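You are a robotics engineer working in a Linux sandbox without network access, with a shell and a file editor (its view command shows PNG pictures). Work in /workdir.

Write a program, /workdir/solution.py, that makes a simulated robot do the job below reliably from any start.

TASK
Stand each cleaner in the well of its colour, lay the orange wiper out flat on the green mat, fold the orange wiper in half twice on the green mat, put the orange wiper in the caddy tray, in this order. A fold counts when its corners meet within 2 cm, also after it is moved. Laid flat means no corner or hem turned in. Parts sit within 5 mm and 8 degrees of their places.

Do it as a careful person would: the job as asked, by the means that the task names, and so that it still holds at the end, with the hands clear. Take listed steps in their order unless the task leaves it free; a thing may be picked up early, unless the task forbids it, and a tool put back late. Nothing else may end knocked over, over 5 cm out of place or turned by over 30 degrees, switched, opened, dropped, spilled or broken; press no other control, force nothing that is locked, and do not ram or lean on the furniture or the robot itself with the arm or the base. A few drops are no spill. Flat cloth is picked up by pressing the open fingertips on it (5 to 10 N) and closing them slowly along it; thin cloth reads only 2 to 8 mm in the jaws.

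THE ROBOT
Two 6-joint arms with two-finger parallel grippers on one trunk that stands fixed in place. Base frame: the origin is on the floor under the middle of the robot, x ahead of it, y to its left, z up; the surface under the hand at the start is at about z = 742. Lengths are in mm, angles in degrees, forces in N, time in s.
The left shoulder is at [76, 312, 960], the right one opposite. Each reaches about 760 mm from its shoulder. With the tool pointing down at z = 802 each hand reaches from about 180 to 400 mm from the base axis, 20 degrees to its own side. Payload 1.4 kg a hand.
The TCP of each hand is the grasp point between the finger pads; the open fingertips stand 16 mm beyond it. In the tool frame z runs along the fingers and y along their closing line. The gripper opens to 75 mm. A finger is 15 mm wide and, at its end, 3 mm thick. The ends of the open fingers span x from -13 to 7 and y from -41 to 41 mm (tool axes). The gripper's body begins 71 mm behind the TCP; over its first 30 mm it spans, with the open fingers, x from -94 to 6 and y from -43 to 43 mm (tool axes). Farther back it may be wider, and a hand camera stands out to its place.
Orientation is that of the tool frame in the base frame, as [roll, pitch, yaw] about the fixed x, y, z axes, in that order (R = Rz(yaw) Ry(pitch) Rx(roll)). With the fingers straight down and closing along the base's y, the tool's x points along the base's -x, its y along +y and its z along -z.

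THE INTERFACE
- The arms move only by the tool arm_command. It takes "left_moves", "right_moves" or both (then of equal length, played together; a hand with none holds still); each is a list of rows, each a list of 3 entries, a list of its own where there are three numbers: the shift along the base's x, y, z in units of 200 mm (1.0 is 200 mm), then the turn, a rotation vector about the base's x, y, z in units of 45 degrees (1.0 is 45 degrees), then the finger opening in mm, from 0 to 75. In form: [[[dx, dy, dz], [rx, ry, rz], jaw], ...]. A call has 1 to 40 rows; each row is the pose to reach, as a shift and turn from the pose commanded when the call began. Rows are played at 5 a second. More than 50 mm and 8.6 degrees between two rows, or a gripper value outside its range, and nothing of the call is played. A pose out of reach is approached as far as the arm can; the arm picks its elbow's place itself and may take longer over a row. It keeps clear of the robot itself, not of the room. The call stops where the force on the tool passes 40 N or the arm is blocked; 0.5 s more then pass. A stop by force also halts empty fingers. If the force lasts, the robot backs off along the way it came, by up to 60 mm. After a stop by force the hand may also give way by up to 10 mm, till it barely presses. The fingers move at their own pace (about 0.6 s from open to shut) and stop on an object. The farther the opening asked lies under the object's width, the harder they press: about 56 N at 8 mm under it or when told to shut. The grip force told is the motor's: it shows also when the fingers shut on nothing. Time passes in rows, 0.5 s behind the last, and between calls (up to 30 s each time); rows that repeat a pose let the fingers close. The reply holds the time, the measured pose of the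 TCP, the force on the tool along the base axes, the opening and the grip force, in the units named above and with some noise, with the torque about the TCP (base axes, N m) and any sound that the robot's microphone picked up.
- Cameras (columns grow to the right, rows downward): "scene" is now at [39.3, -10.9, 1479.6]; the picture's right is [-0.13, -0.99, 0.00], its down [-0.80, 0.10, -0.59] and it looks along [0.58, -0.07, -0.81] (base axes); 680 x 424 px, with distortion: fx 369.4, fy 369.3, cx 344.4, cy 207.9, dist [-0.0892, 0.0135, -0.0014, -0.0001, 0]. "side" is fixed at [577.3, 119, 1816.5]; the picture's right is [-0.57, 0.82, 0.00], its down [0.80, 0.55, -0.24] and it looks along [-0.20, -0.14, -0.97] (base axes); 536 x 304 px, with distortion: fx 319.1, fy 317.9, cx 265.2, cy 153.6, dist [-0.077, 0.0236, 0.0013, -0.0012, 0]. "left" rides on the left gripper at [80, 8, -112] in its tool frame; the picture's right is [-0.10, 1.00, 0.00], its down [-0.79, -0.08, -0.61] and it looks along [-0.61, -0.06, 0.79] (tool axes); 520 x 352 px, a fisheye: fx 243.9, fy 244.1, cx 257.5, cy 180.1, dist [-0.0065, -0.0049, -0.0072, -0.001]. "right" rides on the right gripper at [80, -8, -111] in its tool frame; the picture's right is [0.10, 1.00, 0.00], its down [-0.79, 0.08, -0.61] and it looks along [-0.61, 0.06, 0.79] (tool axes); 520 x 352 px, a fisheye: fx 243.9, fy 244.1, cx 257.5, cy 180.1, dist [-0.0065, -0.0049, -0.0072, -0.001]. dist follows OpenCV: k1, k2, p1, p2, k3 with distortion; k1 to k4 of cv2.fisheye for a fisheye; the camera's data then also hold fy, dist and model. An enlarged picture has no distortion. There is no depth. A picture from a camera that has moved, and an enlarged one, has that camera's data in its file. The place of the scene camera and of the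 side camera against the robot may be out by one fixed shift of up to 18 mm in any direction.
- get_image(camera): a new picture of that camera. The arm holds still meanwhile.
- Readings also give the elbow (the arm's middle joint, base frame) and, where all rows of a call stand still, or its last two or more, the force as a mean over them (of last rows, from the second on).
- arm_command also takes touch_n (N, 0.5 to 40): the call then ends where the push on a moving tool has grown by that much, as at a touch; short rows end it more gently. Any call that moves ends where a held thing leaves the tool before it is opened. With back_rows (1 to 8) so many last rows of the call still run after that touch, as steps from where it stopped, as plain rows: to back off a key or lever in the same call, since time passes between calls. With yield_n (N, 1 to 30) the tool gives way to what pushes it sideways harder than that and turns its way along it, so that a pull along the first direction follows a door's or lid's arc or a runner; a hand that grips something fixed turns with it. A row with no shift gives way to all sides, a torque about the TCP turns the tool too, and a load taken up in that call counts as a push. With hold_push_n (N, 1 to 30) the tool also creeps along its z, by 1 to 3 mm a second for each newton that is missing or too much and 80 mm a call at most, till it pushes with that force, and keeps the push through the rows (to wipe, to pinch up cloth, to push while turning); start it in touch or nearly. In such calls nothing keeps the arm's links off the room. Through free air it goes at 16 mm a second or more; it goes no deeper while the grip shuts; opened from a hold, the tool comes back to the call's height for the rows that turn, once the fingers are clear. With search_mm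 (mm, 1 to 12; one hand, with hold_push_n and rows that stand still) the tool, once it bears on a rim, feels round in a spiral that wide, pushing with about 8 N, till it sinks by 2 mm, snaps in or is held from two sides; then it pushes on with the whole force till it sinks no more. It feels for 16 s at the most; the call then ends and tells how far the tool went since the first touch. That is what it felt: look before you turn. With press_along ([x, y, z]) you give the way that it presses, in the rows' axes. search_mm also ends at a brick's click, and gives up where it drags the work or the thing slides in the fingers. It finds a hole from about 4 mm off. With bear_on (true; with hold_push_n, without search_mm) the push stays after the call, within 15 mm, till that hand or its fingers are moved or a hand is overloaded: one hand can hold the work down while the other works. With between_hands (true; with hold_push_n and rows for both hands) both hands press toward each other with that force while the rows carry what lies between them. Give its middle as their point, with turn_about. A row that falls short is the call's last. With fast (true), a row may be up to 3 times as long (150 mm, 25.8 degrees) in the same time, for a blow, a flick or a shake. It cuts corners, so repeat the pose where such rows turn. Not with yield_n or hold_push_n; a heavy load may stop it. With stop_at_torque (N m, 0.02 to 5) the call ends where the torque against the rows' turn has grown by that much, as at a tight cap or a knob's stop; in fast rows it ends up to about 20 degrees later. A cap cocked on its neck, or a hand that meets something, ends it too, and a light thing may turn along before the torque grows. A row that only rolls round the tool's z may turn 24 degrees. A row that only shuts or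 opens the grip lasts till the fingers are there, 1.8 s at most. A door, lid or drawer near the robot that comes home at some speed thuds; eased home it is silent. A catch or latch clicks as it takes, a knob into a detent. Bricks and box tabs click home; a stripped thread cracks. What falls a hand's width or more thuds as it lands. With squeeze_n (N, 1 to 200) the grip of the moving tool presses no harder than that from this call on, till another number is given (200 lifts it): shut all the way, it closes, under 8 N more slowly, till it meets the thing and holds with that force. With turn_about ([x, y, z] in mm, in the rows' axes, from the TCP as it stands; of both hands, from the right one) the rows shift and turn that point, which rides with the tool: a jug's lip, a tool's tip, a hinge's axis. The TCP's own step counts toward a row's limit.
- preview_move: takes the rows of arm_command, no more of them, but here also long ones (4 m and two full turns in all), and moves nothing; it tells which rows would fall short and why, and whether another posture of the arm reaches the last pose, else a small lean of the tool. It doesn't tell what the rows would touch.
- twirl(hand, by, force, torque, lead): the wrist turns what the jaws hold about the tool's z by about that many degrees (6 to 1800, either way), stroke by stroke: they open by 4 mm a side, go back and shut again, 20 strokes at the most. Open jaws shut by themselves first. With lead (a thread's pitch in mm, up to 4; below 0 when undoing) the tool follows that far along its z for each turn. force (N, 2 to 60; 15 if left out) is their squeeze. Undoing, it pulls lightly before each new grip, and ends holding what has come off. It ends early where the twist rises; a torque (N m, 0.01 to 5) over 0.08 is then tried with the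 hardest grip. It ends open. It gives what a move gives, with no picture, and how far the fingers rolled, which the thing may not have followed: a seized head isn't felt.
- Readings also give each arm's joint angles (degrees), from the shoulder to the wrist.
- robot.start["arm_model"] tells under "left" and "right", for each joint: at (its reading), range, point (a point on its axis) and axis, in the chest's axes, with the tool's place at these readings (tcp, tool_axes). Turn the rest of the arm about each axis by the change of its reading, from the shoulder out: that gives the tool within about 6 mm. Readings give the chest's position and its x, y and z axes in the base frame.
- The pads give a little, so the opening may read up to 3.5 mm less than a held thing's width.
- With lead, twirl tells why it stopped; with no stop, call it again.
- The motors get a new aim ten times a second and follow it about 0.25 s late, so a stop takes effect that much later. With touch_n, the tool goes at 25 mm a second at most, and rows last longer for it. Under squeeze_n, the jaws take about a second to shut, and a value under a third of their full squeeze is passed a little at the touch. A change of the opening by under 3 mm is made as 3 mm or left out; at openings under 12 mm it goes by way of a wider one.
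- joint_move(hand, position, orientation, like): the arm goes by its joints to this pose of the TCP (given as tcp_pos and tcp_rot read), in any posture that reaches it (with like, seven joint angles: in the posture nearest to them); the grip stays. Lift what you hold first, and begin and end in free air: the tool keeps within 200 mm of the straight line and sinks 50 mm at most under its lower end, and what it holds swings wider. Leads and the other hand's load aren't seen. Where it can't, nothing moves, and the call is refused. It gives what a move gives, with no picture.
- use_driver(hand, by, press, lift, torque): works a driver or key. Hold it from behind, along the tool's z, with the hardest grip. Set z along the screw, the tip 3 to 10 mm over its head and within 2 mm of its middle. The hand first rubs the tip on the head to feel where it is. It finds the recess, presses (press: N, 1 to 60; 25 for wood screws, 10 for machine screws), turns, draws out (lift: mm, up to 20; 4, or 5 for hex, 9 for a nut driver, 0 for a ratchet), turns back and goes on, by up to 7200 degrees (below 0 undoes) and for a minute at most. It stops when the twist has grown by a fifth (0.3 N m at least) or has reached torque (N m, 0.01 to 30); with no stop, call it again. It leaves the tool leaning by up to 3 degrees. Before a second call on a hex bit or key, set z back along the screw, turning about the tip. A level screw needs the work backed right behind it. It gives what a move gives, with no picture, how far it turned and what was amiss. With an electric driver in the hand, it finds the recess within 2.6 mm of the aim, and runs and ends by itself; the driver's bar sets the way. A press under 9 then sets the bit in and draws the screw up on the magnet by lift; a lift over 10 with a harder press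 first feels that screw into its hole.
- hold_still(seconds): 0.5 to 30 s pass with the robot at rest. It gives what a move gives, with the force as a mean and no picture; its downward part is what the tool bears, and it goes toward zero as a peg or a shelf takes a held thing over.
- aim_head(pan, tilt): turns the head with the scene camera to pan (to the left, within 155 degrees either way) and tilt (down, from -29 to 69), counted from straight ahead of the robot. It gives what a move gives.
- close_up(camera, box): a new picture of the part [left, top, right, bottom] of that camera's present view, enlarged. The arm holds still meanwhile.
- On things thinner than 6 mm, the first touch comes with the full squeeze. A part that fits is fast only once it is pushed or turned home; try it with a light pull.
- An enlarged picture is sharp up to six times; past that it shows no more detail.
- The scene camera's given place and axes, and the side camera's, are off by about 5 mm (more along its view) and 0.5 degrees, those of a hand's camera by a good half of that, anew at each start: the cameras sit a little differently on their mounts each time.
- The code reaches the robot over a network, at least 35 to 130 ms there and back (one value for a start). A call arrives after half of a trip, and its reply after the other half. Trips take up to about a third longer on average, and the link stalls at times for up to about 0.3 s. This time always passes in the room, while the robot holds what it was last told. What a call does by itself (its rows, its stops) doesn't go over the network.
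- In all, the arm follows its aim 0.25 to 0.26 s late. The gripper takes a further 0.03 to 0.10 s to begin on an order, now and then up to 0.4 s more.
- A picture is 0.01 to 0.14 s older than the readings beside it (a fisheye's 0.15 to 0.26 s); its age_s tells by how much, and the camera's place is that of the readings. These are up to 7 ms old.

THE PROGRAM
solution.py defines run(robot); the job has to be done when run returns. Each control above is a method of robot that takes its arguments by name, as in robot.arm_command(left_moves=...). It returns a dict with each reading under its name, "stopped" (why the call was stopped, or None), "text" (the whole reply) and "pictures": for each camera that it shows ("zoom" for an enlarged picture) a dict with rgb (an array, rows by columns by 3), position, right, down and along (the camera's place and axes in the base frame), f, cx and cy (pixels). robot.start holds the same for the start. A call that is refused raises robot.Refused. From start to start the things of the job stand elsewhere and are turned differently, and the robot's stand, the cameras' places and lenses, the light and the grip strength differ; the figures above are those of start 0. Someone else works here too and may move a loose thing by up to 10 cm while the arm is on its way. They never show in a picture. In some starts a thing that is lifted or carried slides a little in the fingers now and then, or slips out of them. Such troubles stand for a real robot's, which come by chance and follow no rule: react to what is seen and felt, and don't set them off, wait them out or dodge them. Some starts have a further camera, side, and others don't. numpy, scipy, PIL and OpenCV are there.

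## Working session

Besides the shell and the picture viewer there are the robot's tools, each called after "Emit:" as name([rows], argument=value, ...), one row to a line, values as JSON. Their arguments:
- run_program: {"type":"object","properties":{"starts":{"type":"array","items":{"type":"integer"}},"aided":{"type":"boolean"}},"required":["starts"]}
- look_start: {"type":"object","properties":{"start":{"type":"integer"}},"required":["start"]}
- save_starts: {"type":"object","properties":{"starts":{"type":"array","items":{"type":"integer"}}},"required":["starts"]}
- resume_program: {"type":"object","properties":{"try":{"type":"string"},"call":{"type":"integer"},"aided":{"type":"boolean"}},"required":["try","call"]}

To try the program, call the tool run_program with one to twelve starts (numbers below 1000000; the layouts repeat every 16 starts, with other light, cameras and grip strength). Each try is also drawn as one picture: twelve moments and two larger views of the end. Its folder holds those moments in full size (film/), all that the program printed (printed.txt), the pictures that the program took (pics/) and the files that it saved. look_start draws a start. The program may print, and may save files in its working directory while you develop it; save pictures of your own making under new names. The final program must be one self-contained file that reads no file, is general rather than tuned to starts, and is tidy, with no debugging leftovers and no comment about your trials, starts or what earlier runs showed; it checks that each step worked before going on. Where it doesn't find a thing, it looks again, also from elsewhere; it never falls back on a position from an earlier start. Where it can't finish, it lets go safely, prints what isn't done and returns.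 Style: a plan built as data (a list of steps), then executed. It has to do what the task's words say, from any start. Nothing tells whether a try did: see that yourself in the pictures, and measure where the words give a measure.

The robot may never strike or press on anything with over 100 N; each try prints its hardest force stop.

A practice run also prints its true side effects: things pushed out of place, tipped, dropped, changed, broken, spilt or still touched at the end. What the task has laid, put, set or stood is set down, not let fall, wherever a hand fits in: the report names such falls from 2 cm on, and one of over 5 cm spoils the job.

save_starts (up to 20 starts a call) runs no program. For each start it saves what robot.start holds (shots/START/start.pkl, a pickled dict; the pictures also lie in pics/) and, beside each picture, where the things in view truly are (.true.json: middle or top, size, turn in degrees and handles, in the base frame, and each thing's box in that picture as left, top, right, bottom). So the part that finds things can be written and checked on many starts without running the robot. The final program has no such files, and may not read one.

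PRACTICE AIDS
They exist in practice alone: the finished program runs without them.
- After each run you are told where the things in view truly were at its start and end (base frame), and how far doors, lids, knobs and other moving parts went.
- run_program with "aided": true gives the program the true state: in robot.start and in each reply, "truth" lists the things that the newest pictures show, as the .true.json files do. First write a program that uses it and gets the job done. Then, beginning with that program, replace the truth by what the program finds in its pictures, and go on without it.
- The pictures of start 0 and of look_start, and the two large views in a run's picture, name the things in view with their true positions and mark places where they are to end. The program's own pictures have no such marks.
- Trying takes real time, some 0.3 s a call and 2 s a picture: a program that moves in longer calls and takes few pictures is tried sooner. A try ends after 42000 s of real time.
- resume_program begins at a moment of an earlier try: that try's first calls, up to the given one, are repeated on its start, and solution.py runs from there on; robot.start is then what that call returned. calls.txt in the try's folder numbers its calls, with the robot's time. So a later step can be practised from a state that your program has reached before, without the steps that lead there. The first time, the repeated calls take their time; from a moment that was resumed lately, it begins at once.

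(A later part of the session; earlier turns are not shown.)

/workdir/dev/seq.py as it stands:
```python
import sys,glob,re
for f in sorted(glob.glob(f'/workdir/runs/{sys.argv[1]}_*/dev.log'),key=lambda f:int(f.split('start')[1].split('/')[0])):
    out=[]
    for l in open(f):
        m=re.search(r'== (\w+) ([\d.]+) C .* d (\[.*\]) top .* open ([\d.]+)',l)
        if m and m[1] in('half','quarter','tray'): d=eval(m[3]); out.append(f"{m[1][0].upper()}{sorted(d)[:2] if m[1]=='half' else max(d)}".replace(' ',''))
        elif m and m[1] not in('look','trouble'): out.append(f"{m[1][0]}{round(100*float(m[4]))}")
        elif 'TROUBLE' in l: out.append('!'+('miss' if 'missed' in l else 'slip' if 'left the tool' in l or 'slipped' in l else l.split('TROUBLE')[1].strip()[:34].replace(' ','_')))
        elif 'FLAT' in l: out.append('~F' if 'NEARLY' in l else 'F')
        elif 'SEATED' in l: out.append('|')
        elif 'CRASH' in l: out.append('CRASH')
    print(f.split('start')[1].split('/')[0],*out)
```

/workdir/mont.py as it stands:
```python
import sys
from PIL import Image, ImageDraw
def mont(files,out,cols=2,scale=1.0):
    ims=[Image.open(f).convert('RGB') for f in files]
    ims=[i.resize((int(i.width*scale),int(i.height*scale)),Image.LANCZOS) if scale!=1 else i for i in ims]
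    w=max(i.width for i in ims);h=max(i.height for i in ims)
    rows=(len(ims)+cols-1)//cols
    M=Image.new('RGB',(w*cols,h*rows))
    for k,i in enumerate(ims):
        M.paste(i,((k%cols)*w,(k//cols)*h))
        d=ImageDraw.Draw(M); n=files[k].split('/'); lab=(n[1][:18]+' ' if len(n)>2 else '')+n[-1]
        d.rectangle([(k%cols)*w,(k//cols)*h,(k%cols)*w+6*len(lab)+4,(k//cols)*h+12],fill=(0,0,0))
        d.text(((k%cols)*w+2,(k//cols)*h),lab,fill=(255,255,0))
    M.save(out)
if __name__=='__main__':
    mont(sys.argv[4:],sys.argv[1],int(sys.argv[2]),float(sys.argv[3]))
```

Emit:
run_program(starts=[208,209,210,211,212,213,214,215,216,217,218,219], aided=true)

```text
start 208: the program ran to its end; ended at 573 s after 338 calls; force stops 0; side effects: none; picture: runs/107_start208/film.png
truly, at the start (base frame, mm): contact cleaner can middle [615.0, 213.0, 802.0], turned 18.0 degrees; alcohol bottle middle [652.0, 84.0, 790.0], turned 108.0 degrees; swab tube middle [548.0, 140.0, 785.0], turned -62.0 degrees; grease pen middle [538.0, 192.0, 795.0], turned -80.0 degrees; orange wiper middle [439.0, -210.0, 762.0], its own corners [[526.0, -153.0, 743.0], [497.0, -240.0, 743.0], [386.0, -220.0, 743.0], [422.0, -128.0, 752.0]], 26% lying open; green mat top [410.0, -145.0, 742.0], turned 90.0 degrees; caddy tray top [344.0, 180.0, 744.0], turned 90.0 degrees; blue lead middle [344.0, 483.0, 743.0]; black lead middle [344.0, 381.0, 743.0]; brown lead middle [344.0, 585.0, 743.0]; blue plug middle [472.0, 459.0, 746.0], turned -90.0 degrees; blue plug middle [472.0, 507.0, 746.0], turned -90.0 degrees; black plug middle [472.0, 405.0, 746.0], turned -90.0 degrees; brown plug middle [472.0, 561.0, 746.0], turned -90.0 degrees; black plug middle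 [472.0, 357.0, 746.0], turned -90.0 degrees; brown plug middle [472.0, 609.0, 746.0], turned -90.0 degrees
truly, at the end (base frame, mm): contact cleaner can middle [474.0, 247.0, 807.0], turned -42.0 degrees; alcohol bottle middle [474.0, 193.0, 795.0], turned 71.0 degrees; swab tube middle [475.0, 146.0, 790.0], turned -132.0 degrees; grease pen middle [474.0, 106.0, 800.0], turned -50.0 degrees; orange wiper middle [333.0, 171.0, 748.0], its own corners [[393.0, 94.0, 745.0], [392.0, 95.0, 747.0], [390.0, 89.0, 752.0], [391.0, 95.0, 754.0]], 26% lying open; green mat top [410.0, -145.0, 742.0], turned 90.0 degrees; caddy tray top [345.0, 179.0, 744.0], turned 90.0 degrees; blue lead middle [344.0, 483.0, 743.0]; brown lead middle [344.0, 585.0, 743.0]; black lead middle [344.0, 381.0, 743.0]; blue plug middle [472.0, 507.0, 746.0], turned -90.0 degrees; blue plug middle [472.0, 459.0, 746.0], turned -90.0 degrees; blue work t-shirt middle [424.0, -666.0, 786.0], its own corners (two of the hem, then the upper outer ends) [[523.0, -709.0, 742.0], [490.0, -690.0, 741.0], [521.0, -626.0, 770.0], [520.0, -640.0, 744.0]], the middle of its top edge [365.0, -645.0, 819.0], 12% lying open; brown plug middle [472.0, 561.0, 746.0], turned -90.0 degrees; black plug middle [472.0, 405.0, 746.0], turned -90.0 degrees; brown plug middle [472.0, 609.0, 746.0], turned -90.0 degrees

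start 209: the program ran to its end; ended at 887 s after 510 calls; force stops 0; side effects: none; picture: runs/107_start209/film.png
truly, at the start (base frame, mm): contact cleaner can middle [619.0, -45.0, 802.0], turned 47.0 degrees; alcohol bottle middle [634.0, 82.0, 790.0], turned 151.0 degrees; swab tube middle [627.0, -135.0, 785.0], turned 178.0 degrees; grease pen middle [486.0, 128.0, 795.0], turned -60.0 degrees; orange wiper middle [339.0, -208.0, 759.0], its own corners [[448.0, -200.0, 746.0], [380.0, -253.0, 743.0], [254.0, -195.0, 745.0], [343.0, -118.0, 757.0]], 27% lying open; green mat top [360.0, -245.0, 742.0], turned 90.0 degrees; caddy tray top [294.0, 80.0, 744.0], turned 90.0 degrees; blue lead middle [294.0, 383.0, 743.0]; brown lead middle [294.0, 485.0, 743.0]; blue plug middle [422.0, 407.0, 746.0], turned -90.0 degrees; brown plug middle [422.0, 461.0, 746.0], turned -90.0 degrees; blue plug middle [422.0, 359.0, 746.0], turned -90.0 degrees; black lead middle [294.0, 281.0, 743.0]; brown plug middle [422.0, 509.0, 746.0], turned -90.0 degrees; black plug middle [422.0, 305.0, 746.0], turned -90.0 degrees; black plug middle [422.0, 257.0, 746.0], turned -90.0 degrees
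truly, at the end (base frame, mm): contact cleaner can middle [421.0, 150.0, 807.0], turned -165.0 degrees; alcohol bottle middle [421.0, 97.0, 795.0], turned 141.0 degrees; swab tube middle [423.0, 50.0, 790.0], turned -163.0 degrees; grease pen middle [423.0, 10.0, 800.0], turned -160.0 degrees; orange wiper middle [285.0, 68.0, 748.0], its own corners [[344.0, -10.0, 746.0], [344.0, -10.0, 750.0], [347.0, -8.0, 754.0], [346.0, -8.0, 745.0]], 26% lying open; green mat top [360.0, -245.0, 742.0], turned 90.0 degrees; caddy tray top [292.0, 81.0, 744.0], turned 91.0 degrees; brown lead middle [294.0, 485.0, 743.0]; blue lead middle [294.0, 383.0, 743.0]; brown plug middle [422.0, 509.0, 746.0], turned -90.0 degrees; brown plug middle [422.0, 461.0, 746.0], turned -90.0 degrees; blue plug middle [422.0, 407.0, 746.0], turned -90.0 degrees; blue plug middle [422.0, 359.0, 746.0], turned -90.0 degrees; black lead middle [294.0, 281.0, 743.0]; black plug middle [422.0, 305.0, 746.0], turned -90.0 degrees; black plug middle [422.0, 257.0, 746.0], turned -90.0 degrees

start 210: the program ran to its end; ended at 563 s after 335 calls; force stops 0; side effects: none; picture: runs/107_start210/film.png
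truly, at the start (base frame, mm): contact cleaner can middle [621.0, 71.0, 802.0], turned 49.0 degrees; alcohol bottle middle [662.0, -186.0, 790.0], turned -121.0 degrees; swab tube middle [610.0, -21.0, 785.0], turned -82.0 degrees; grease pen middle [540.0, 108.0, 795.0], turned -113.0 degrees; orange wiper middle [430.0, -224.0, 759.0], its own corners [[546.0, -219.0, 745.0], [480.0, -278.0, 743.0], [341.0, -205.0, 744.0], [394.0, -110.0, 752.0]], 30% lying open; green mat top [410.0, -245.0, 742.0], turned 90.0 degrees; caddy tray top [344.0, 80.0, 744.0], turned 90.0 degrees; blue lead middle [344.0, 383.0, 743.0]; brown lead middle [344.0, 485.0, 743.0]; black lead middle [344.0, 281.0, 743.0]; blue plug middle [472.0, 407.0, 746.0], turned -90.0 degrees; brown plug middle [472.0, 461.0, 746.0], turned -90.0 degrees; blue plug middle [472.0, 359.0, 746.0], turned -90.0 degrees; brown plug middle [472.0, 509.0, 746.0], turned -90.0 degrees; black plug middle [472.0, 305.0, 746.0], turned -90.0 degrees; black plug middle [472.0, 257.0, 746.0], turned -90.0 degrees
truly, at the end (base frame, mm): contact cleaner can middle [473.0, 147.0, 807.0], turned 10.0 degrees; alcohol bottle middle [474.0, 95.0, 795.0], turned -91.0 degrees; swab tube middle [473.0, 48.0, 790.0], turned -32.0 degrees; grease pen middle [473.0, 8.0, 800.0], turned -44.0 degrees; orange wiper middle [346.0, 77.0, 748.0], its own corners [[412.0, 1.0, 756.0], [413.0, 3.0, 747.0], [412.0, 5.0, 745.0], [404.0, 6.0, 754.0]], 26% lying open; green mat top [410.0, -245.0, 742.0], turned 90.0 degrees; caddy tray top [344.0, 80.0, 744.0], turned 90.0 degrees; brown lead middle [344.0, 485.0, 743.0]; blue lead middle [344.0, 383.0, 743.0]; brown plug middle [472.0, 461.0, 746.0], turned -90.0 degrees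; brown plug middle [472.0, 509.0, 746.0], turned -90.0 degrees; blue plug middle [472.0, 407.0, 746.0], turned -90.0 degrees; black lead middle [344.0, 281.0, 743.0]; blue plug middle [472.0, 359.0, 746.0], turned -90.0 degrees; black plug middle [472.0, 305.0, 746.0], turned -90.0 degrees; blue work t-shirt middle [424.0, -766.0, 786.0], its own corners (two of the hem, then the upper outer ends) [[522.0, -809.0, 742.0], [490.0, -790.0, 741.0], [520.0, -726.0, 770.0], [520.0, -741.0, 744.0]], the middle of its top edge [365.0, -745.0, 819.0], 12% lying open

start 211: the program ran to its end; ended at 617 s after 336 calls; force stops 0; side effects: none; picture: runs/107_start211/film.png
truly, at the start (base frame, mm): contact cleaner can middle [503.0, 42.0, 802.0], turned 78.0 degrees; alcohol bottle middle [603.0, 73.0, 790.0], turned 135.0 degrees; swab tube middle [517.0, 159.0, 785.0], turned -176.0 degrees; grease pen middle [502.0, 112.0, 795.0], turned -76.0 degrees; orange wiper middle [415.0, -214.0, 759.0], its own corners [[509.0, -150.0, 743.0], [477.0, -241.0, 743.0], [357.0, -245.0, 743.0], [383.0, -133.0, 766.0]], 29% lying open; green mat top [360.0, -195.0, 742.0], turned 90.0 degrees; caddy tray top [294.0, 130.0, 744.0], turned 90.0 degrees; blue lead middle [294.0, 433.0, 743.0]; brown lead middle [294.0, 535.0, 743.0]; black lead middle [294.0, 331.0, 743.0]; blue plug middle [422.0, 457.0, 746.0], turned -90.0 degrees; blue plug middle [422.0, 409.0, 746.0], turned -90.0 degrees; brown plug middle [422.0, 511.0, 746.0], turned -90.0 degrees; black plug middle [422.0, 355.0, 746.0], turned -90.0 degrees; brown plug middle [422.0, 559.0, 746.0], turned -90.0 degrees; black plug middle [422.0, 307.0, 746.0], turned -90.0 degrees
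truly, at the end (base frame, mm): contact cleaner can middle [423.0, 197.0, 807.0], turned 18.0 degrees; alcohol bottle middle [424.0, 143.0, 795.0], turned 74.0 degrees; swab tube middle [423.0, 98.0, 790.0], turned -95.0 degrees; grease pen middle [423.0, 56.0, 800.0], turned -166.0 degrees; orange wiper middle [291.0, 137.0, 748.0], its own corners [[346.0, 54.0, 745.0], [347.0, 61.0, 756.0], [346.0, 51.0, 749.0], [345.0, 53.0, 746.0]], 26% lying open; green mat top [360.0, -195.0, 742.0], turned 90.0 degrees; caddy tray top [294.0, 130.0, 744.0], turned 90.0 degrees; brown lead middle [294.0, 535.0, 743.0]; blue lead middle [294.0, 433.0, 743.0]; brown plug middle [422.0, 511.0, 746.0], turned -90.0 degrees; blue plug middle [422.0, 457.0, 746.0], turned -90.0 degrees; brown plug middle [422.0, 559.0, 746.0], turned -90.0 degrees; blue plug middle [422.0, 409.0, 746.0], turned -90.0 degrees; black lead middle [294.0, 331.0, 743.0]; black plug middle [422.0, 355.0, 746.0], turned -90.0 degrees; blue work t-shirt middle [374.0, -716.0, 786.0], its own corners (two of the hem, then the upper outer ends) [[472.0, -759.0, 742.0], [440.0, -740.0, 741.0], [470.0, -676.0, 770.0], [470.0, -691.0, 744.0]], the middle of its top edge [315.0, -695.0, 819.0], 12% lying open

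start 212: the program ran to its end; ended at 599 s after 347 calls; force stops 0; side effects: none; picture: runs/107_start212/film.png
truly, at the start (base frame, mm): contact cleaner can middle [597.0, 49.0, 802.0], turned 171.0 degrees; alcohol bottle middle [563.0, 124.0, 790.0], turned -55.0 degrees; swab tube middle [652.0, 206.0, 785.0], turned 133.0 degrees; grease pen middle [546.0, 229.0, 795.0], turned -71.0 degrees; orange wiper middle [374.0, -259.0, 764.0], its own corners [[440.0, -171.0, 743.0], [433.0, -275.0, 743.0], [349.0, -303.0, 743.0], [384.0, -199.0, 774.0]], 25% lying open; green mat top [360.0, -195.0, 742.0], turned 90.0 degrees; caddy tray top [294.0, 130.0, 744.0], turned 90.0 degrees; blue lead middle [294.0, 433.0, 743.0]; brown lead middle [294.0, 535.0, 743.0]; black lead middle [294.0, 331.0, 743.0]; blue plug middle [422.0, 457.0, 746.0], turned -90.0 degrees; blue plug middle [422.0, 409.0, 746.0], turned -90.0 degrees; brown plug middle [422.0, 511.0, 746.0], turned -90.0 degrees; black plug middle [422.0, 355.0, 746.0], turned -90.0 degrees; brown plug middle [422.0, 559.0, 746.0], turned -90.0 degrees; black plug middle [422.0, 307.0, 746.0], turned -90.0 degrees
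truly, at the end (base frame, mm): contact cleaner can middle [423.0, 197.0, 807.0], turned 120.0 degrees; alcohol bottle middle [425.0, 144.0, 795.0], turned -83.0 degrees; swab tube middle [424.0, 96.0, 790.0], turned 64.0 degrees; grease pen middle [424.0, 57.0, 800.0], turned -92.0 degrees; orange wiper middle [285.0, 139.0, 749.0], its own corners [[339.0, 56.0, 754.0], [338.0, 56.0, 747.0], [339.0, 56.0, 745.0], [329.0, 68.0, 751.0]], 25% lying open; green mat top [360.0, -195.0, 742.0], turned 90.0 degrees; caddy tray top [295.0, 129.0, 744.0], turned 90.0 degrees; blue lead middle [294.0, 433.0, 743.0]; brown lead middle [294.0, 535.0, 743.0]; blue plug middle [422.0, 457.0, 746.0], turned -90.0 degrees; brown plug middle [422.0, 511.0, 746.0], turned -90.0 degrees; blue plug middle [422.0, 409.0, 746.0], turned -90.0 degrees; brown plug middle [422.0, 559.0, 746.0], turned -90.0 degrees; black lead middle [294.0, 331.0, 743.0]; black plug middle [422.0, 355.0, 746.0], turned -90.0 degrees; black plug middle [422.0, 307.0, 746.0], turned -90.0 degrees

start 213: the program ran to its end; ended at 580 s after 337 calls; force stops 0; side effects: none; picture: runs/107_start213/film.png
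truly, at the start (base frame, mm): contact cleaner can middle [640.0, 17.0, 802.0], turned 154.0 degrees; alcohol bottle middle [683.0, 239.0, 790.0], turned -113.0 degrees; swab tube middle [545.0, 164.0, 785.0], turned 22.0 degrees; grease pen middle [657.0, 170.0, 795.0], turned -68.0 degrees; orange wiper middle [361.0, -152.0, 758.0], its own corners [[442.0, -71.0, 743.0], [426.0, -159.0, 743.0], [303.0, -197.0, 743.0], [318.0, -79.0, 757.0]], 27% lying open; green mat top [410.0, -145.0, 742.0], turned 90.0 degrees; caddy tray top [344.0, 180.0, 744.0], turned 90.0 degrees; blue lead middle [344.0, 483.0, 743.0]; black lead middle [344.0, 381.0, 743.0]; brown lead middle [344.0, 585.0, 743.0]; blue plug middle [472.0, 459.0, 746.0], turned -90.0 degrees; blue plug middle [472.0, 507.0, 746.0], turned -90.0 degrees; black plug middle [472.0, 405.0, 746.0], turned -90.0 degrees; brown plug middle [472.0, 561.0, 746.0], turned -90.0 degrees; black plug middle [472.0, 357.0, 746.0], turned -90.0 degrees; brown plug middle [472.0, 609.0, 746.0], turned -90.0 degrees
truly, at the end (base frame, mm): contact cleaner can middle [474.0, 248.0, 807.0], turned 97.0 degrees; alcohol bottle middle [474.0, 193.0, 795.0], turned 178.0 degrees; swab tube middle [474.0, 147.0, 790.0], turned -7.0 degrees; grease pen middle [474.0, 106.0, 800.0], turned -78.0 degrees; orange wiper middle [350.0, 187.0, 748.0], its own corners [[418.0, 116.0, 746.0], [417.0, 117.0, 745.0], [418.0, 117.0, 753.0], [415.0, 110.0, 753.0]], 26% lying open; green mat top [410.0, -145.0, 742.0], turned 90.0 degrees; caddy tray top [344.0, 180.0, 744.0], turned 90.0 degrees; blue lead middle [344.0, 483.0, 743.0]; brown lead middle [344.0, 585.0, 743.0]; black lead middle [344.0, 381.0, 743.0]; blue plug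 middle [472.0, 507.0, 746.0], turned -90.0 degrees; blue plug middle [472.0, 459.0, 746.0], turned -90.0 degrees; blue work t-shirt middle [424.0, -666.0, 786.0], its own corners (two of the hem, then the upper outer ends) [[522.0, -709.0, 742.0], [490.0, -690.0, 741.0], [520.0, -626.0, 770.0], [520.0, -641.0, 744.0]], the middle of its top edge [365.0, -645.0, 819.0], 12% lying open; brown plug middle [472.0, 561.0, 746.0], turned -90.0 degrees; black plug middle [472.0, 405.0, 746.0], turned -90.0 degrees; brown plug middle [472.0, 609.0, 746.0], turned -90.0 degrees

start 214: the program ran to its end; ended at 1166 s after 593 calls; force stops 0; side effects: none; picture: runs/107_start214/film.png
truly, at the start (base frame, mm): contact cleaner can middle [587.0, 210.0, 802.0], turned 2.0 degrees; alcohol bottle middle [613.0, 108.0, 790.0], turned 24.0 degrees; swab tube middle [500.0, 161.0, 785.0], turned -124.0 degrees; grease pen middle [533.0, 257.0, 795.0], turned -84.0 degrees; orange wiper middle [363.0, -131.0, 758.0], its own corners [[467.0, -79.0, 747.0], [429.0, -154.0, 743.0], [305.0, -154.0, 743.0], [248.0, -85.0, 743.0]], 30% lying open; green mat top [360.0, -145.0, 742.0], turned 90.0 degrees; caddy tray top [294.0, 180.0, 744.0], turned 90.0 degrees; cleaning caddy middle [325.0, 180.0, 759.0], turned -90.0 degrees; black plug middle [422.0, 357.0, 746.0], turned -90.0 degrees; black lead middle [294.0, 381.0, 743.0]; black plug middle [422.0, 405.0, 746.0], turned -90.0 degrees; blue plug middle [422.0, 459.0, 746.0], turned -90.0 degrees; blue lead middle [294.0, 483.0, 743.0]; blue plug middle [422.0, 507.0, 746.0], turned -90.0 degrees; brown plug middle [422.0, 561.0, 746.0], turned -90.0 degrees; brown lead middle [294.0, 585.0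, 743.0]
truly, at the end (base frame, mm): contact cleaner can middle [424.0, 248.0, 807.0], turned 2.0 degrees; alcohol bottle middle [424.0, 193.0, 795.0], turned -88.0 degrees; swab tube middle [423.0, 147.0, 790.0], turned -14.0 degrees; grease pen middle [424.0, 107.0, 800.0], turned -74.0 degrees; orange wiper middle [301.0, 185.0, 748.0], its own corners [[373.0, 120.0, 760.0], [371.0, 118.0, 746.0], [370.0, 118.0, 747.0], [374.0, 120.0, 758.0]], 25% lying open; green mat top [360.0, -145.0, 742.0], turned 90.0 degrees; caddy tray top [294.0, 180.0, 744.0], turned 90.0 degrees; blue lead middle [294.0, 483.0, 743.0]; brown lead middle [294.0, 585.0, 743.0]; black lead middle [294.0, 381.0, 743.0]; blue plug middle [422.0, 507.0, 746.0], turned -90.0 degrees; blue plug middle [422.0, 459.0, 746.0], turned -90.0 degrees; brown plug middle [422.0, 561.0, 746.0], turned -90.0 degrees; black plug middle [422.0, 405.0, 746.0], turned -90.0 degrees; blue work t-shirt middle [374.0, -666.0, 786.0], its own corners (two of the hem, then the upper outer ends) [[472.0, -709.0, 742.0], [440.0, -690.0, 741.0], [470.0, -626.0, 770.0], [470.0, -641.0, 744.0]], the middle of its top edge [315.0, -645.0, 819.0], 12% lying open; brown plug middle [422.0, 609.0, 746.0], turned -90.0 degrees

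start 215: the program ran to its end; ended at 1593 s after 761 calls; force stops 0; side effects: none; picture: runs/107_start215/film.png
truly, at the start (base frame, mm): contact cleaner can middle [645.0, 67.0, 802.0], turned -102.0 degrees; alcohol bottle middle [666.0, 193.0, 790.0], turned 33.0 degrees; swab tube middle [633.0, 260.0, 785.0], turned -95.0 degrees; grease pen middle [547.0, 226.0, 795.0], turned -104.0 degrees; orange wiper middle [417.0, -176.0, 760.0], its own corners [[520.0, -158.0, 743.0], [464.0, -223.0, 743.0], [378.0, -210.0, 743.0], [403.0, -65.0, 752.0]], 25% lying open; green mat top [410.0, -145.0, 742.0], turned 90.0 degrees; caddy tray top [344.0, 180.0, 744.0], turned 90.0 degrees; blue lead middle [344.0, 483.0, 743.0]; black lead middle [344.0, 381.0, 743.0]; brown lead middle [344.0, 585.0, 743.0]; blue plug middle [472.0, 459.0, 746.0], turned -90.0 degrees; blue plug middle [472.0, 507.0, 746.0], turned -90.0 degrees; black plug middle [472.0, 405.0, 746.0], turned -90.0 degrees; brown plug middle [472.0, 561.0, 746.0], turned -90.0 degrees; black plug middle [472.0, 357.0, 746.0], turned -90.0 degrees; brown plug middle [472.0, 609.0, 746.0], turned -90.0 degrees
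truly, at the end (base frame, mm): contact cleaner can middle [474.0, 247.0, 807.0], turned -141.0 degrees; alcohol bottle middle [474.0, 193.0, 795.0], turned -37.0 degrees; swab tube middle [473.0, 146.0, 790.0], turned -155.0 degrees; grease pen middle [474.0, 107.0, 800.0], turned -114.0 degrees; orange wiper middle [345.0, 182.0, 748.0], its own corners [[408.0, 106.0, 760.0], [406.0, 111.0, 746.0], [410.0, 108.0, 745.0], [404.0, 112.0, 768.0]], 26% lying open; green mat top [410.0, -145.0, 742.0], turned 90.0 degrees; caddy tray top [344.0, 180.0, 744.0], turned 90.0 degrees; blue lead middle [344.0, 483.0, 743.0]; brown lead middle [344.0, 585.0, 743.0]; black lead middle [344.0, 381.0, 743.0]; blue plug middle [472.0, 507.0, 746.0], turned -90.0 degrees; blue plug middle [472.0, 459.0, 746.0], turned -90.0 degrees; blue work t-shirt middle [424.0, -666.0, 786.0], its own corners (two of the hem, then the upper outer ends) [[522.0, -709.0, 742.0], [490.0, -690.0, 741.0], [520.0, -626.0, 770.0], [520.0, -641.0, 744.0]], the middle of its top edge [365.0, -645.0, 819.0], 12% lying open; brown plug middle [472.0, 561.0, 746.0], turned -90.0 degrees; black plug middle [472.0, 405.0, 746.0], turned -90.0 degrees; brown plug middle [472.0, 609.0, 746.0], turned -90.0 degrees

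start 216: the program ran to its end; ended at 416 s after 236 calls; force stops 0; side effects: none; picture: runs/107_start216/film.png
truly, at the start (base frame, mm): contact cleaner can middle [688.0, 130.0, 802.0], turned 134.0 degrees; alcohol bottle middle [607.0, 211.0, 790.0], turned -26.0 degrees; swab tube middle [502.0, 162.0, 785.0], turned -116.0 degrees; grease pen middle [617.0, 310.0, 795.0], turned -88.0 degrees; orange wiper middle [334.0, -63.0, 764.0], its own corners [[382.0, 26.0, 750.0], [389.0, -71.0, 743.0], [308.0, -124.0, 743.0], [319.0, 15.0, 789.0]], 21% lying open; green mat top [360.0, -95.0, 742.0], turned 90.0 degrees; caddy tray top [294.0, 230.0, 744.0], turned 90.0 degrees; blue lead middle [294.0, 533.0, 743.0]; black lead middle [294.0, 431.0, 743.0]; brown lead middle [294.0, 635.0, 743.0]; blue plug middle [422.0, 509.0, 746.0], turned -90.0 degrees; black plug middle [422.0, 455.0, 746.0], turned -90.0 degrees; blue plug middle [422.0, 557.0, 746.0], turned -90.0 degrees; black plug middle [422.0, 407.0, 746.0], turned -90.0 degrees; brown plug middle [422.0, 611.0, 746.0], turned -90.0 degrees; brown plug middle [422.0, 659.0, 746.0], turned -90.0 degrees
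truly, at the end (base frame, mm): contact cleaner can middle [717.0, 210.0, 762.0], turned 157.0 degrees; alcohol bottle middle [424.0, 244.0, 795.0], turned -95.0 degrees; swab tube middle [424.0, 197.0, 790.0], turned -115.0 degrees; grease pen middle [424.0, 156.0, 800.0], turned -106.0 degrees; orange wiper middle [334.0, -63.0, 764.0], its own corners [[382.0, 26.0, 750.0], [389.0, -71.0, 743.0], [308.0, -124.0, 743.0], [319.0, 15.0, 789.0]], 21% lying open; green mat top [360.0, -95.0, 742.0], turned 90.0 degrees; caddy tray top [294.0, 230.0, 744.0], turned 90.0 degrees; black lead middle [294.0, 431.0, 743.0]; blue lead middle [294.0, 533.0, 743.0]; blue work t-shirt middle [374.0, -616.0, 786.0], its own corners (two of the hem, then the upper outer ends) [[472.0, -659.0, 742.0], [440.0, -640.0, 741.0], [470.0, -576.0, 770.0], [470.0, -591.0, 744.0]], the middle of its top edge [315.0, -595.0, 819.0], 12% lying open; black plug middle [422.0, 455.0, 746.0], turned -90.0 degrees; blue plug middle [422.0, 509.0, 746.0], turned -90.0 degrees; black plug middle [422.0, 407.0, 746.0], turned -90.0 degrees; blue plug middle [422.0, 557.0, 746.0], turned -90.0 degrees; brown lead middle [294.0, 635.0, 743.0]; brown plug middle [422.0, 611.0, 746.0], turned -90.0 degrees

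start 217: the program ran to its end; ended at 2021 s after 946 calls; force stops 0; side effects: none; picture: runs/107_start217/film.png
truly, at the start (base frame, mm): contact cleaner can middle [624.0, 85.0, 802.0], turned 12.0 degrees; alcohol bottle middle [555.0, 56.0, 790.0], turned 8.0 degrees; swab tube middle [574.0, 169.0, 785.0], turned -34.0 degrees; grease pen middle [667.0, 160.0, 795.0], turned -120.0 degrees; orange wiper middle [423.0, -177.0, 762.0], its own corners [[484.0, -103.0, 751.0], [480.0, -197.0, 743.0], [365.0, -209.0, 743.0], [421.0, -99.0, 752.0]], 22% lying open; green mat top [410.0, -195.0, 742.0], turned 90.0 degrees; caddy tray top [344.0, 130.0, 744.0], turned 90.0 degrees; blue lead middle [344.0, 433.0, 743.0]; brown lead middle [344.0, 535.0, 743.0]; black lead middle [344.0, 331.0, 743.0]; blue plug middle [472.0, 457.0, 746.0], turned -90.0 degrees; blue plug middle [472.0, 409.0, 746.0], turned -90.0 degrees; brown plug middle [472.0, 511.0, 746.0], turned -90.0 degrees; black plug middle [472.0, 355.0, 746.0], turned -90.0 degrees; brown plug middle [472.0, 559.0, 746.0], turned -90.0 degrees; black plug middle [472.0, 307.0, 746.0], turned -90.0 degrees
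truly, at the end (base frame, mm): contact cleaner can middle [473.0, 198.0, 807.0], turned -8.0 degrees; alcohol bottle middle [474.0, 143.0, 795.0], turned -101.0 degrees; swab tube middle [474.0, 97.0, 790.0], turned -97.0 degrees; grease pen middle [474.0, 57.0, 800.0], turned -116.0 degrees; orange wiper middle [336.0, 135.0, 753.0], its own corners [[392.0, 71.0, 751.0], [399.0, 93.0, 749.0], [402.0, 63.0, 760.0], [402.0, 65.0, 745.0]], 24% lying open; green mat top [410.0, -195.0, 742.0], turned 90.0 degrees; caddy tray top [345.0, 129.0, 744.0], turned 90.0 degrees; blue lead middle [344.0, 433.0, 743.0]; brown lead middle [344.0, 535.0, 743.0]; blue plug middle [472.0, 457.0, 746.0], turned -90.0 degrees; black lead middle [344.0, 331.0, 743.0]; brown plug middle [472.0, 511.0, 746.0], turned -90.0 degrees; blue plug middle [472.0, 409.0, 746.0], turned -90.0 degrees; brown plug middle [472.0, 559.0, 746.0], turned -90.0 degrees; black plug middle [472.0, 355.0, 746.0], turned -90.0 degrees; blue work t-shirt middle [424.0, -716.0, 786.0], its own corners (two of the hem, then the upper outer ends) [[522.0, -759.0, 742.0], [490.0, -740.0, 741.0], [520.0, -676.0, 770.0], [520.0, -691.0, 744.0]], the middle of its top edge [365.0, -695.0, 819.0], 12% lying open

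start 218: the program ran to its end; ended at 496 s after 290 calls; force stops 0; side effects: none; picture: runs/107_start218/film.png
truly, at the start (base frame, mm): contact cleaner can middle [686.0, -32.0, 802.0], turned 31.0 degrees; alcohol bottle middle [717.0, 133.0, 790.0], turned -144.0 degrees; swab tube middle [542.0, 122.0, 785.0], turned -55.0 degrees; grease pen middle [527.0, 226.0, 795.0], turned -98.0 degrees; orange wiper middle [358.0, -252.0, 759.0], its own corners [[478.0, -240.0, 743.0], [410.0, -305.0, 743.0], [278.0, -251.0, 743.0], [297.0, -155.0, 743.0]], 29% lying open; green mat top [360.0, -195.0, 742.0], turned 90.0 degrees; caddy tray top [294.0, 130.0, 744.0], turned 90.0 degrees; blue lead middle [294.0, 433.0, 743.0]; brown lead middle [294.0, 535.0, 743.0]; black lead middle [294.0, 331.0, 743.0]; blue plug middle [422.0, 457.0, 746.0], turned -90.0 degrees; blue plug middle [422.0, 409.0, 746.0], turned -90.0 degrees; brown plug middle [422.0, 511.0, 746.0], turned -90.0 degrees; black plug middle [422.0, 355.0, 746.0], turned -90.0 degrees; brown plug middle [422.0, 559.0, 746.0], turned -90.0 degrees; black plug middle [422.0, 307.0, 746.0], turned -90.0 degrees
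truly, at the end (base frame, mm): contact cleaner can middle [424.0, 198.0, 807.0], turned -9.0 degrees; alcohol bottle middle [424.0, 143.0, 795.0], turned 146.0 degrees; swab tube middle [423.0, 97.0, 790.0], turned -125.0 degrees; grease pen middle [424.0, 57.0, 800.0], turned -117.0 degrees; orange wiper middle [284.0, 126.0, 748.0], its own corners [[344.0, 47.0, 754.0], [345.0, 49.0, 745.0], [343.0, 49.0, 748.0], [342.0, 48.0, 752.0]], 25% lying open; green mat top [360.0, -195.0, 742.0], turned 90.0 degrees; caddy tray top [294.0, 130.0, 744.0], turned 90.0 degrees; brown lead middle [294.0, 535.0, 743.0]; blue lead middle [294.0, 433.0, 743.0]; brown plug middle [422.0, 511.0, 746.0], turned -90.0 degrees; blue plug middle [422.0, 457.0, 746.0], turned -90.0 degrees; brown plug middle [422.0, 559.0, 746.0], turned -90.0 degrees; blue plug middle [422.0, 409.0, 746.0], turned -90.0 degrees; black lead middle [294.0, 331.0, 743.0]; black plug middle [422.0, 355.0, 746.0], turned -90.0 degrees; blue work t-shirt middle [374.0, -716.0, 786.0], its own corners (two of the hem, then the upper outer ends) [[472.0, -759.0, 742.0], [440.0, -740.0, 741.0], [470.0, -676.0, 770.0], [470.0, -691.0, 744.0]], the middle of its top edge [315.0, -695.0, 819.0], 12% lying open

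start 219: the program ran to its end; ended at 1009 s after 503 calls; force stops 0; side effects: none; picture: runs/107_start219/film.png
truly, at the start (base frame, mm): contact cleaner can middle [611.0, 264.0, 802.0], turned -97.0 degrees; alcohol bottle middle [505.0, 226.0, 790.0], turned -3.0 degrees; swab tube middle [613.0, 140.0, 785.0], turned 56.0 degrees; grease pen middle [596.0, 348.0, 795.0], turned -112.0 degrees; orange wiper middle [417.0, -51.0, 760.0], its own corners [[508.0, -3.0, 756.0], [471.0, -86.0, 743.0], [354.0, -55.0, 743.0], [382.0, 34.0, 744.0]], 23% lying open; green mat top [360.0, -45.0, 742.0], turned 90.0 degrees; caddy tray top [294.0, 280.0, 744.0], turned 90.0 degrees; black lead middle [294.0, 481.0, 743.0]; blue lead middle [294.0, 583.0, 743.0]; brown lead middle [294.0, 685.0, 743.0]; black plug middle [422.0, 505.0, 746.0], turned -90.0 degrees; blue plug middle [422.0, 559.0, 746.0], turned -90.0 degrees; black plug middle [422.0, 457.0, 746.0], turned -90.0 degrees; blue plug middle [422.0, 607.0, 746.0], turned -90.0 degrees; brown plug middle [422.0, 661.0, 746.0], turned -90.0 degrees; cleaning caddy middle [325.0, 280.0, 759.0], turned -90.0 degrees
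truly, at the end (base frame, mm): contact cleaner can middle [423.0, 349.0, 807.0], turned -88.0 degrees; alcohol bottle middle [423.0, 295.0, 795.0], turned -12.0 degrees; swab tube middle [424.0, 247.0, 790.0], turned -25.0 degrees; grease pen middle [423.0, 207.0, 800.0], turned -123.0 degrees; orange wiper middle [314.0, 294.0, 749.0], its own corners [[386.0, 231.0, 745.0], [382.0, 229.0, 747.0], [390.0, 233.0, 745.0], [390.0, 237.0, 765.0]], 26% lying open; green mat top [360.0, -45.0, 742.0], turned 90.0 degrees; caddy tray top [294.0, 280.0, 744.0], turned 90.0 degrees; blue work t-shirt middle [374.0, -566.0, 786.0], its own corners (two of the hem, then the upper outer ends) [[472.0, -609.0, 742.0], [440.0, -590.0, 741.0], [471.0, -526.0, 770.0], [470.0, -541.0, 744.0]], the middle of its top edge [315.0, -545.0, 819.0], 12% lying open; black lead middle [294.0, 481.0, 743.0]; blue lead middle [294.0, 583.0, 743.0]; black plug middle [422.0, 505.0, 746.0], turned -90.0 degrees; black plug middle [422.0, 457.0, 746.0], turned -90.0 degrees; blue plug middle [422.0, 559.0, 746.0], turned -90.0 degrees; blue plug middle [422.0, 607.0, 746.0], turned -90.0 degrees; brown lead middle [294.0, 685.0, 743.0]; brown plug middle [422.0, 661.0, 746.0], turned -90.0 degrees
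```

```bash
cd /workdir/dev; python seq.py 107 | sed -E 's/( ![a-z_:,]+)\1+/\1*/g'; python qerr.py 107; grep -E "TROUBLE|rescue|fallen|survey red" ../runs/107_start216/dev.log | cut -c1-150 | sed -n '3,20p'; grep -E "half\?" ../runs/107_start21[4579]/dev.log | cut -c12-120
```

```text
208 | d27 d35 l45 l84 l97 F H[6,7] s29 Q10 T9
209 !slip !the_well_of_the_contact_cleaner_ca !slip | d28 d37 l76 l97 F H[3,7] s29 Q9 T9
210 | d38 l86 l97 l100 l100 s100 F H[3,5] s28 Q17 T12
211 | d28 l45 l65 l91 s91 l98 F H[5,9] s29 Q15 T13
212 | d25 d39 l80 l95 l98 l99 F H[12,14] s28 Q17 T16
213 | d35 d51 l62 l99 s99 l99 F H[3,5] s29 Q17 T10
214 !slip* | d37 d39 l54 l61 l73 l92 l94 l96 l95 F !miss l97 l98 F H[2,4] s29 Q17 T14
215 | d56 d40 l81 !miss* d38 l49 l72 l87 l92 l91 l87 l88 l96 s96 l89 l96 s97 l88 l88 l87 l92 l89 l91 s97 F H[3,11] s29 Q28 T24
216 !slip !a_cleaner_is_not_to_be_seen,_or_no*
217 | d38 l48 l59 l76 l75 l70 l73 l68 l71 l68 l72 l69 l80 l81 l74 l78 l71 l78 l86 s89 l83 l85 s89 s89 l96 l96 l94 l94 s98 s97 F H[5,23] s28 Q37 T32
218 | d39 l67 l98 F H[3,5] s29 Q13 T9
219 !slip | d28 l49 !miss l41 l32 d23 d42 l44 l75 l82 l97 F H[9,11] s26 Q27 T21
107/208 Q11 -1,-4,1 -1,6,5 -2,-2,9         s [147 148 148 152] c  3 o   6,  8 T 9 1,-1,2 3,5,7 2,-1,9
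107/209 Q 9 2,4,1 1,3,4 -1,5,8             s [147 154 150 149] c  5 o   5,  8 T 9 2,2,1 2,2,5 -1,0,9
107/210 Q17 -4,1,1 -10,11,9 -11,2,9        s [147 152 157 153] c  5 o   2, 11 T12 -1,2,2 0,4,11 8,-1,9
107/211 Q16 -2,-2,0 -6,3,5 -5,-7,13        s [142 150 151 147] c  2 o   4,  7 T13 1,1,1 0,3,4 -1,-7,11
107/212 Q17 -2,-1,1 -10,1,9 -2,-14,9       s [147 153 156 151] c  4 o   5,  4 T17 1,0,2 0,0,9 10,-12,6
107/213 Q17 1,-4,0 2,8,12 2,5,14           s [152 150 148 149] c  3 o   6,  5 T11 1,-1,-1 3,6,7 0,-1,7
107/214 Q17 -1,1,2 -8,-4,11 -6,3,16        s [147 155 149 140] c  3 o   4,  1 T14 1,0,1 -3,-2,12 -2,-2,14
107/215 Q29 5,-6,1 -5,0,21 -1,-6,28        s [144 151 152 148] c  7 o  -2, -1 T24 4,-3,1 2,2,15 6,-4,23
107/217 Q37 -19,-6,2 -8,18,7 -26,21,17     s [146 157 154 139] c  0 o   2,  1 T32 3,-28,4 10,-6,6 0,2,15
107/218 Q13 -1,5,2 0,0,2 -1,-8,4           s [147 154 149 143] c  2 o   4,  6 T 9 1,2,9 2,0,3 3,1,7
107/219 Q28 -9,-12,0 5,3,4 -10,5,22        s [148 154 154 140] c  2 o   2,  3 T21 -4,-2,0 4,2,2 -4,-6,20
[65 t86] survey red [695.2 135.1 865. ] None err [-0.4  0.5  0.5] tilt 0
[93 t125] survey red [695.2 135.1 865. ] None err [-0.4  0.5  0.5] tilt 0
[132 t174] survey red [695.2 135.1 865. ] None err [-0.4  0.5  0.5] tilt 0
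[143 t190] TROUBLE a move ended early: stopped in row 6 (left hand): the held thing left the tool; the commanded pose is now the measured one
[148 t193]   fallen? red 90.5 err [0.8 0.5 0. ] tilt 90
[148 t193] survey red None Rod(top=array([748.8, 273.1, 762. ]), axis=array([-0.4, -0.9,  0. ])) err [0.8 0.5 0. ] tilt 90
[151 t193]   fallen? red 91.2 err [0.5 0.3 0. ] tilt 90
[151 t193] survey red None Rod(top=array([748.5, 272.9, 762. ]), axis=array([-0.4, -0.9,  0. ])) err [0.5 0.3 0. ] tilt 90
[151 t193] TROUBLE a cleaner is not to be seen, or no hand has room to take it
[155 t193]   fallen? red 90.7 err [0.6 0.4 0. ] tilt 90
[155 t193] survey red None Rod(top=array([748.6, 273. , 762. ]), axis=array([-0.4, -0.9,  0. ])) err [0.6 0.4 0. ] tilt 90
[159 t193]   fallen? red 91.1 err [0.6 0.4 0. ] tilt 90
[159 t193] survey red None Rod(top=array([748.6, 273. , 762. ]), axis=array([-0.4, -0.9,  0. ])) err [0.6 0.4 0. ] tilt 90
[159 t193] TROUBLE a cleaner is not to be seen, or no hand has room to take it
[163 t193]   fallen? red 91.1 err [0.6 0.3 0. ] tilt 90
[163 t193] survey red None Rod(top=array([748.6, 272.9, 762. ]), axis=array([-0.4, -0.9,  0. ])) err [0.6 0.3 0. ] tilt 90
[167 t193]   fallen? red 90.4 err [0.5 0.4 0. ] tilt 90
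[167 t193] survey red None Rod(top=array([748.5, 273. , 762. ]), axis=array([-0.4, -0.9,  0. ])) err [0.5 0.4 0. ] tilt 90
_start214/dev.log:[479 t937] half? [259.  290.2 268.  293.4] [4.7 4.3 3.6 6.6]
_start214/dev.log:[552 t1089] half? [149.3 293.3 150.  298.9] [ 4.9 12.1  1.7  7.3]
_start215/dev.log:[721 t1530] half? [151.  297.9 145.6 298.1] [5.5 8.  0.6 5.5]
_start217/dev.log:[907 t1956] half? [151.7 299.2 149.2 298.7] [5.7 6.4 0.9 9.1]
_start219/dev.log:[461 t941] half? [147.6 286.9 144.6 300.4] [5.6 9.4 0.4 9.2]
```

```bash
cd /workdir; python mont.py v/m.png 4 0.62 $(ls runs/107_start*/my/*quarter_zoom3.jpg) runs/102_start206/my/*quarter_zoom3.jpg
```

```text
(no output)
```

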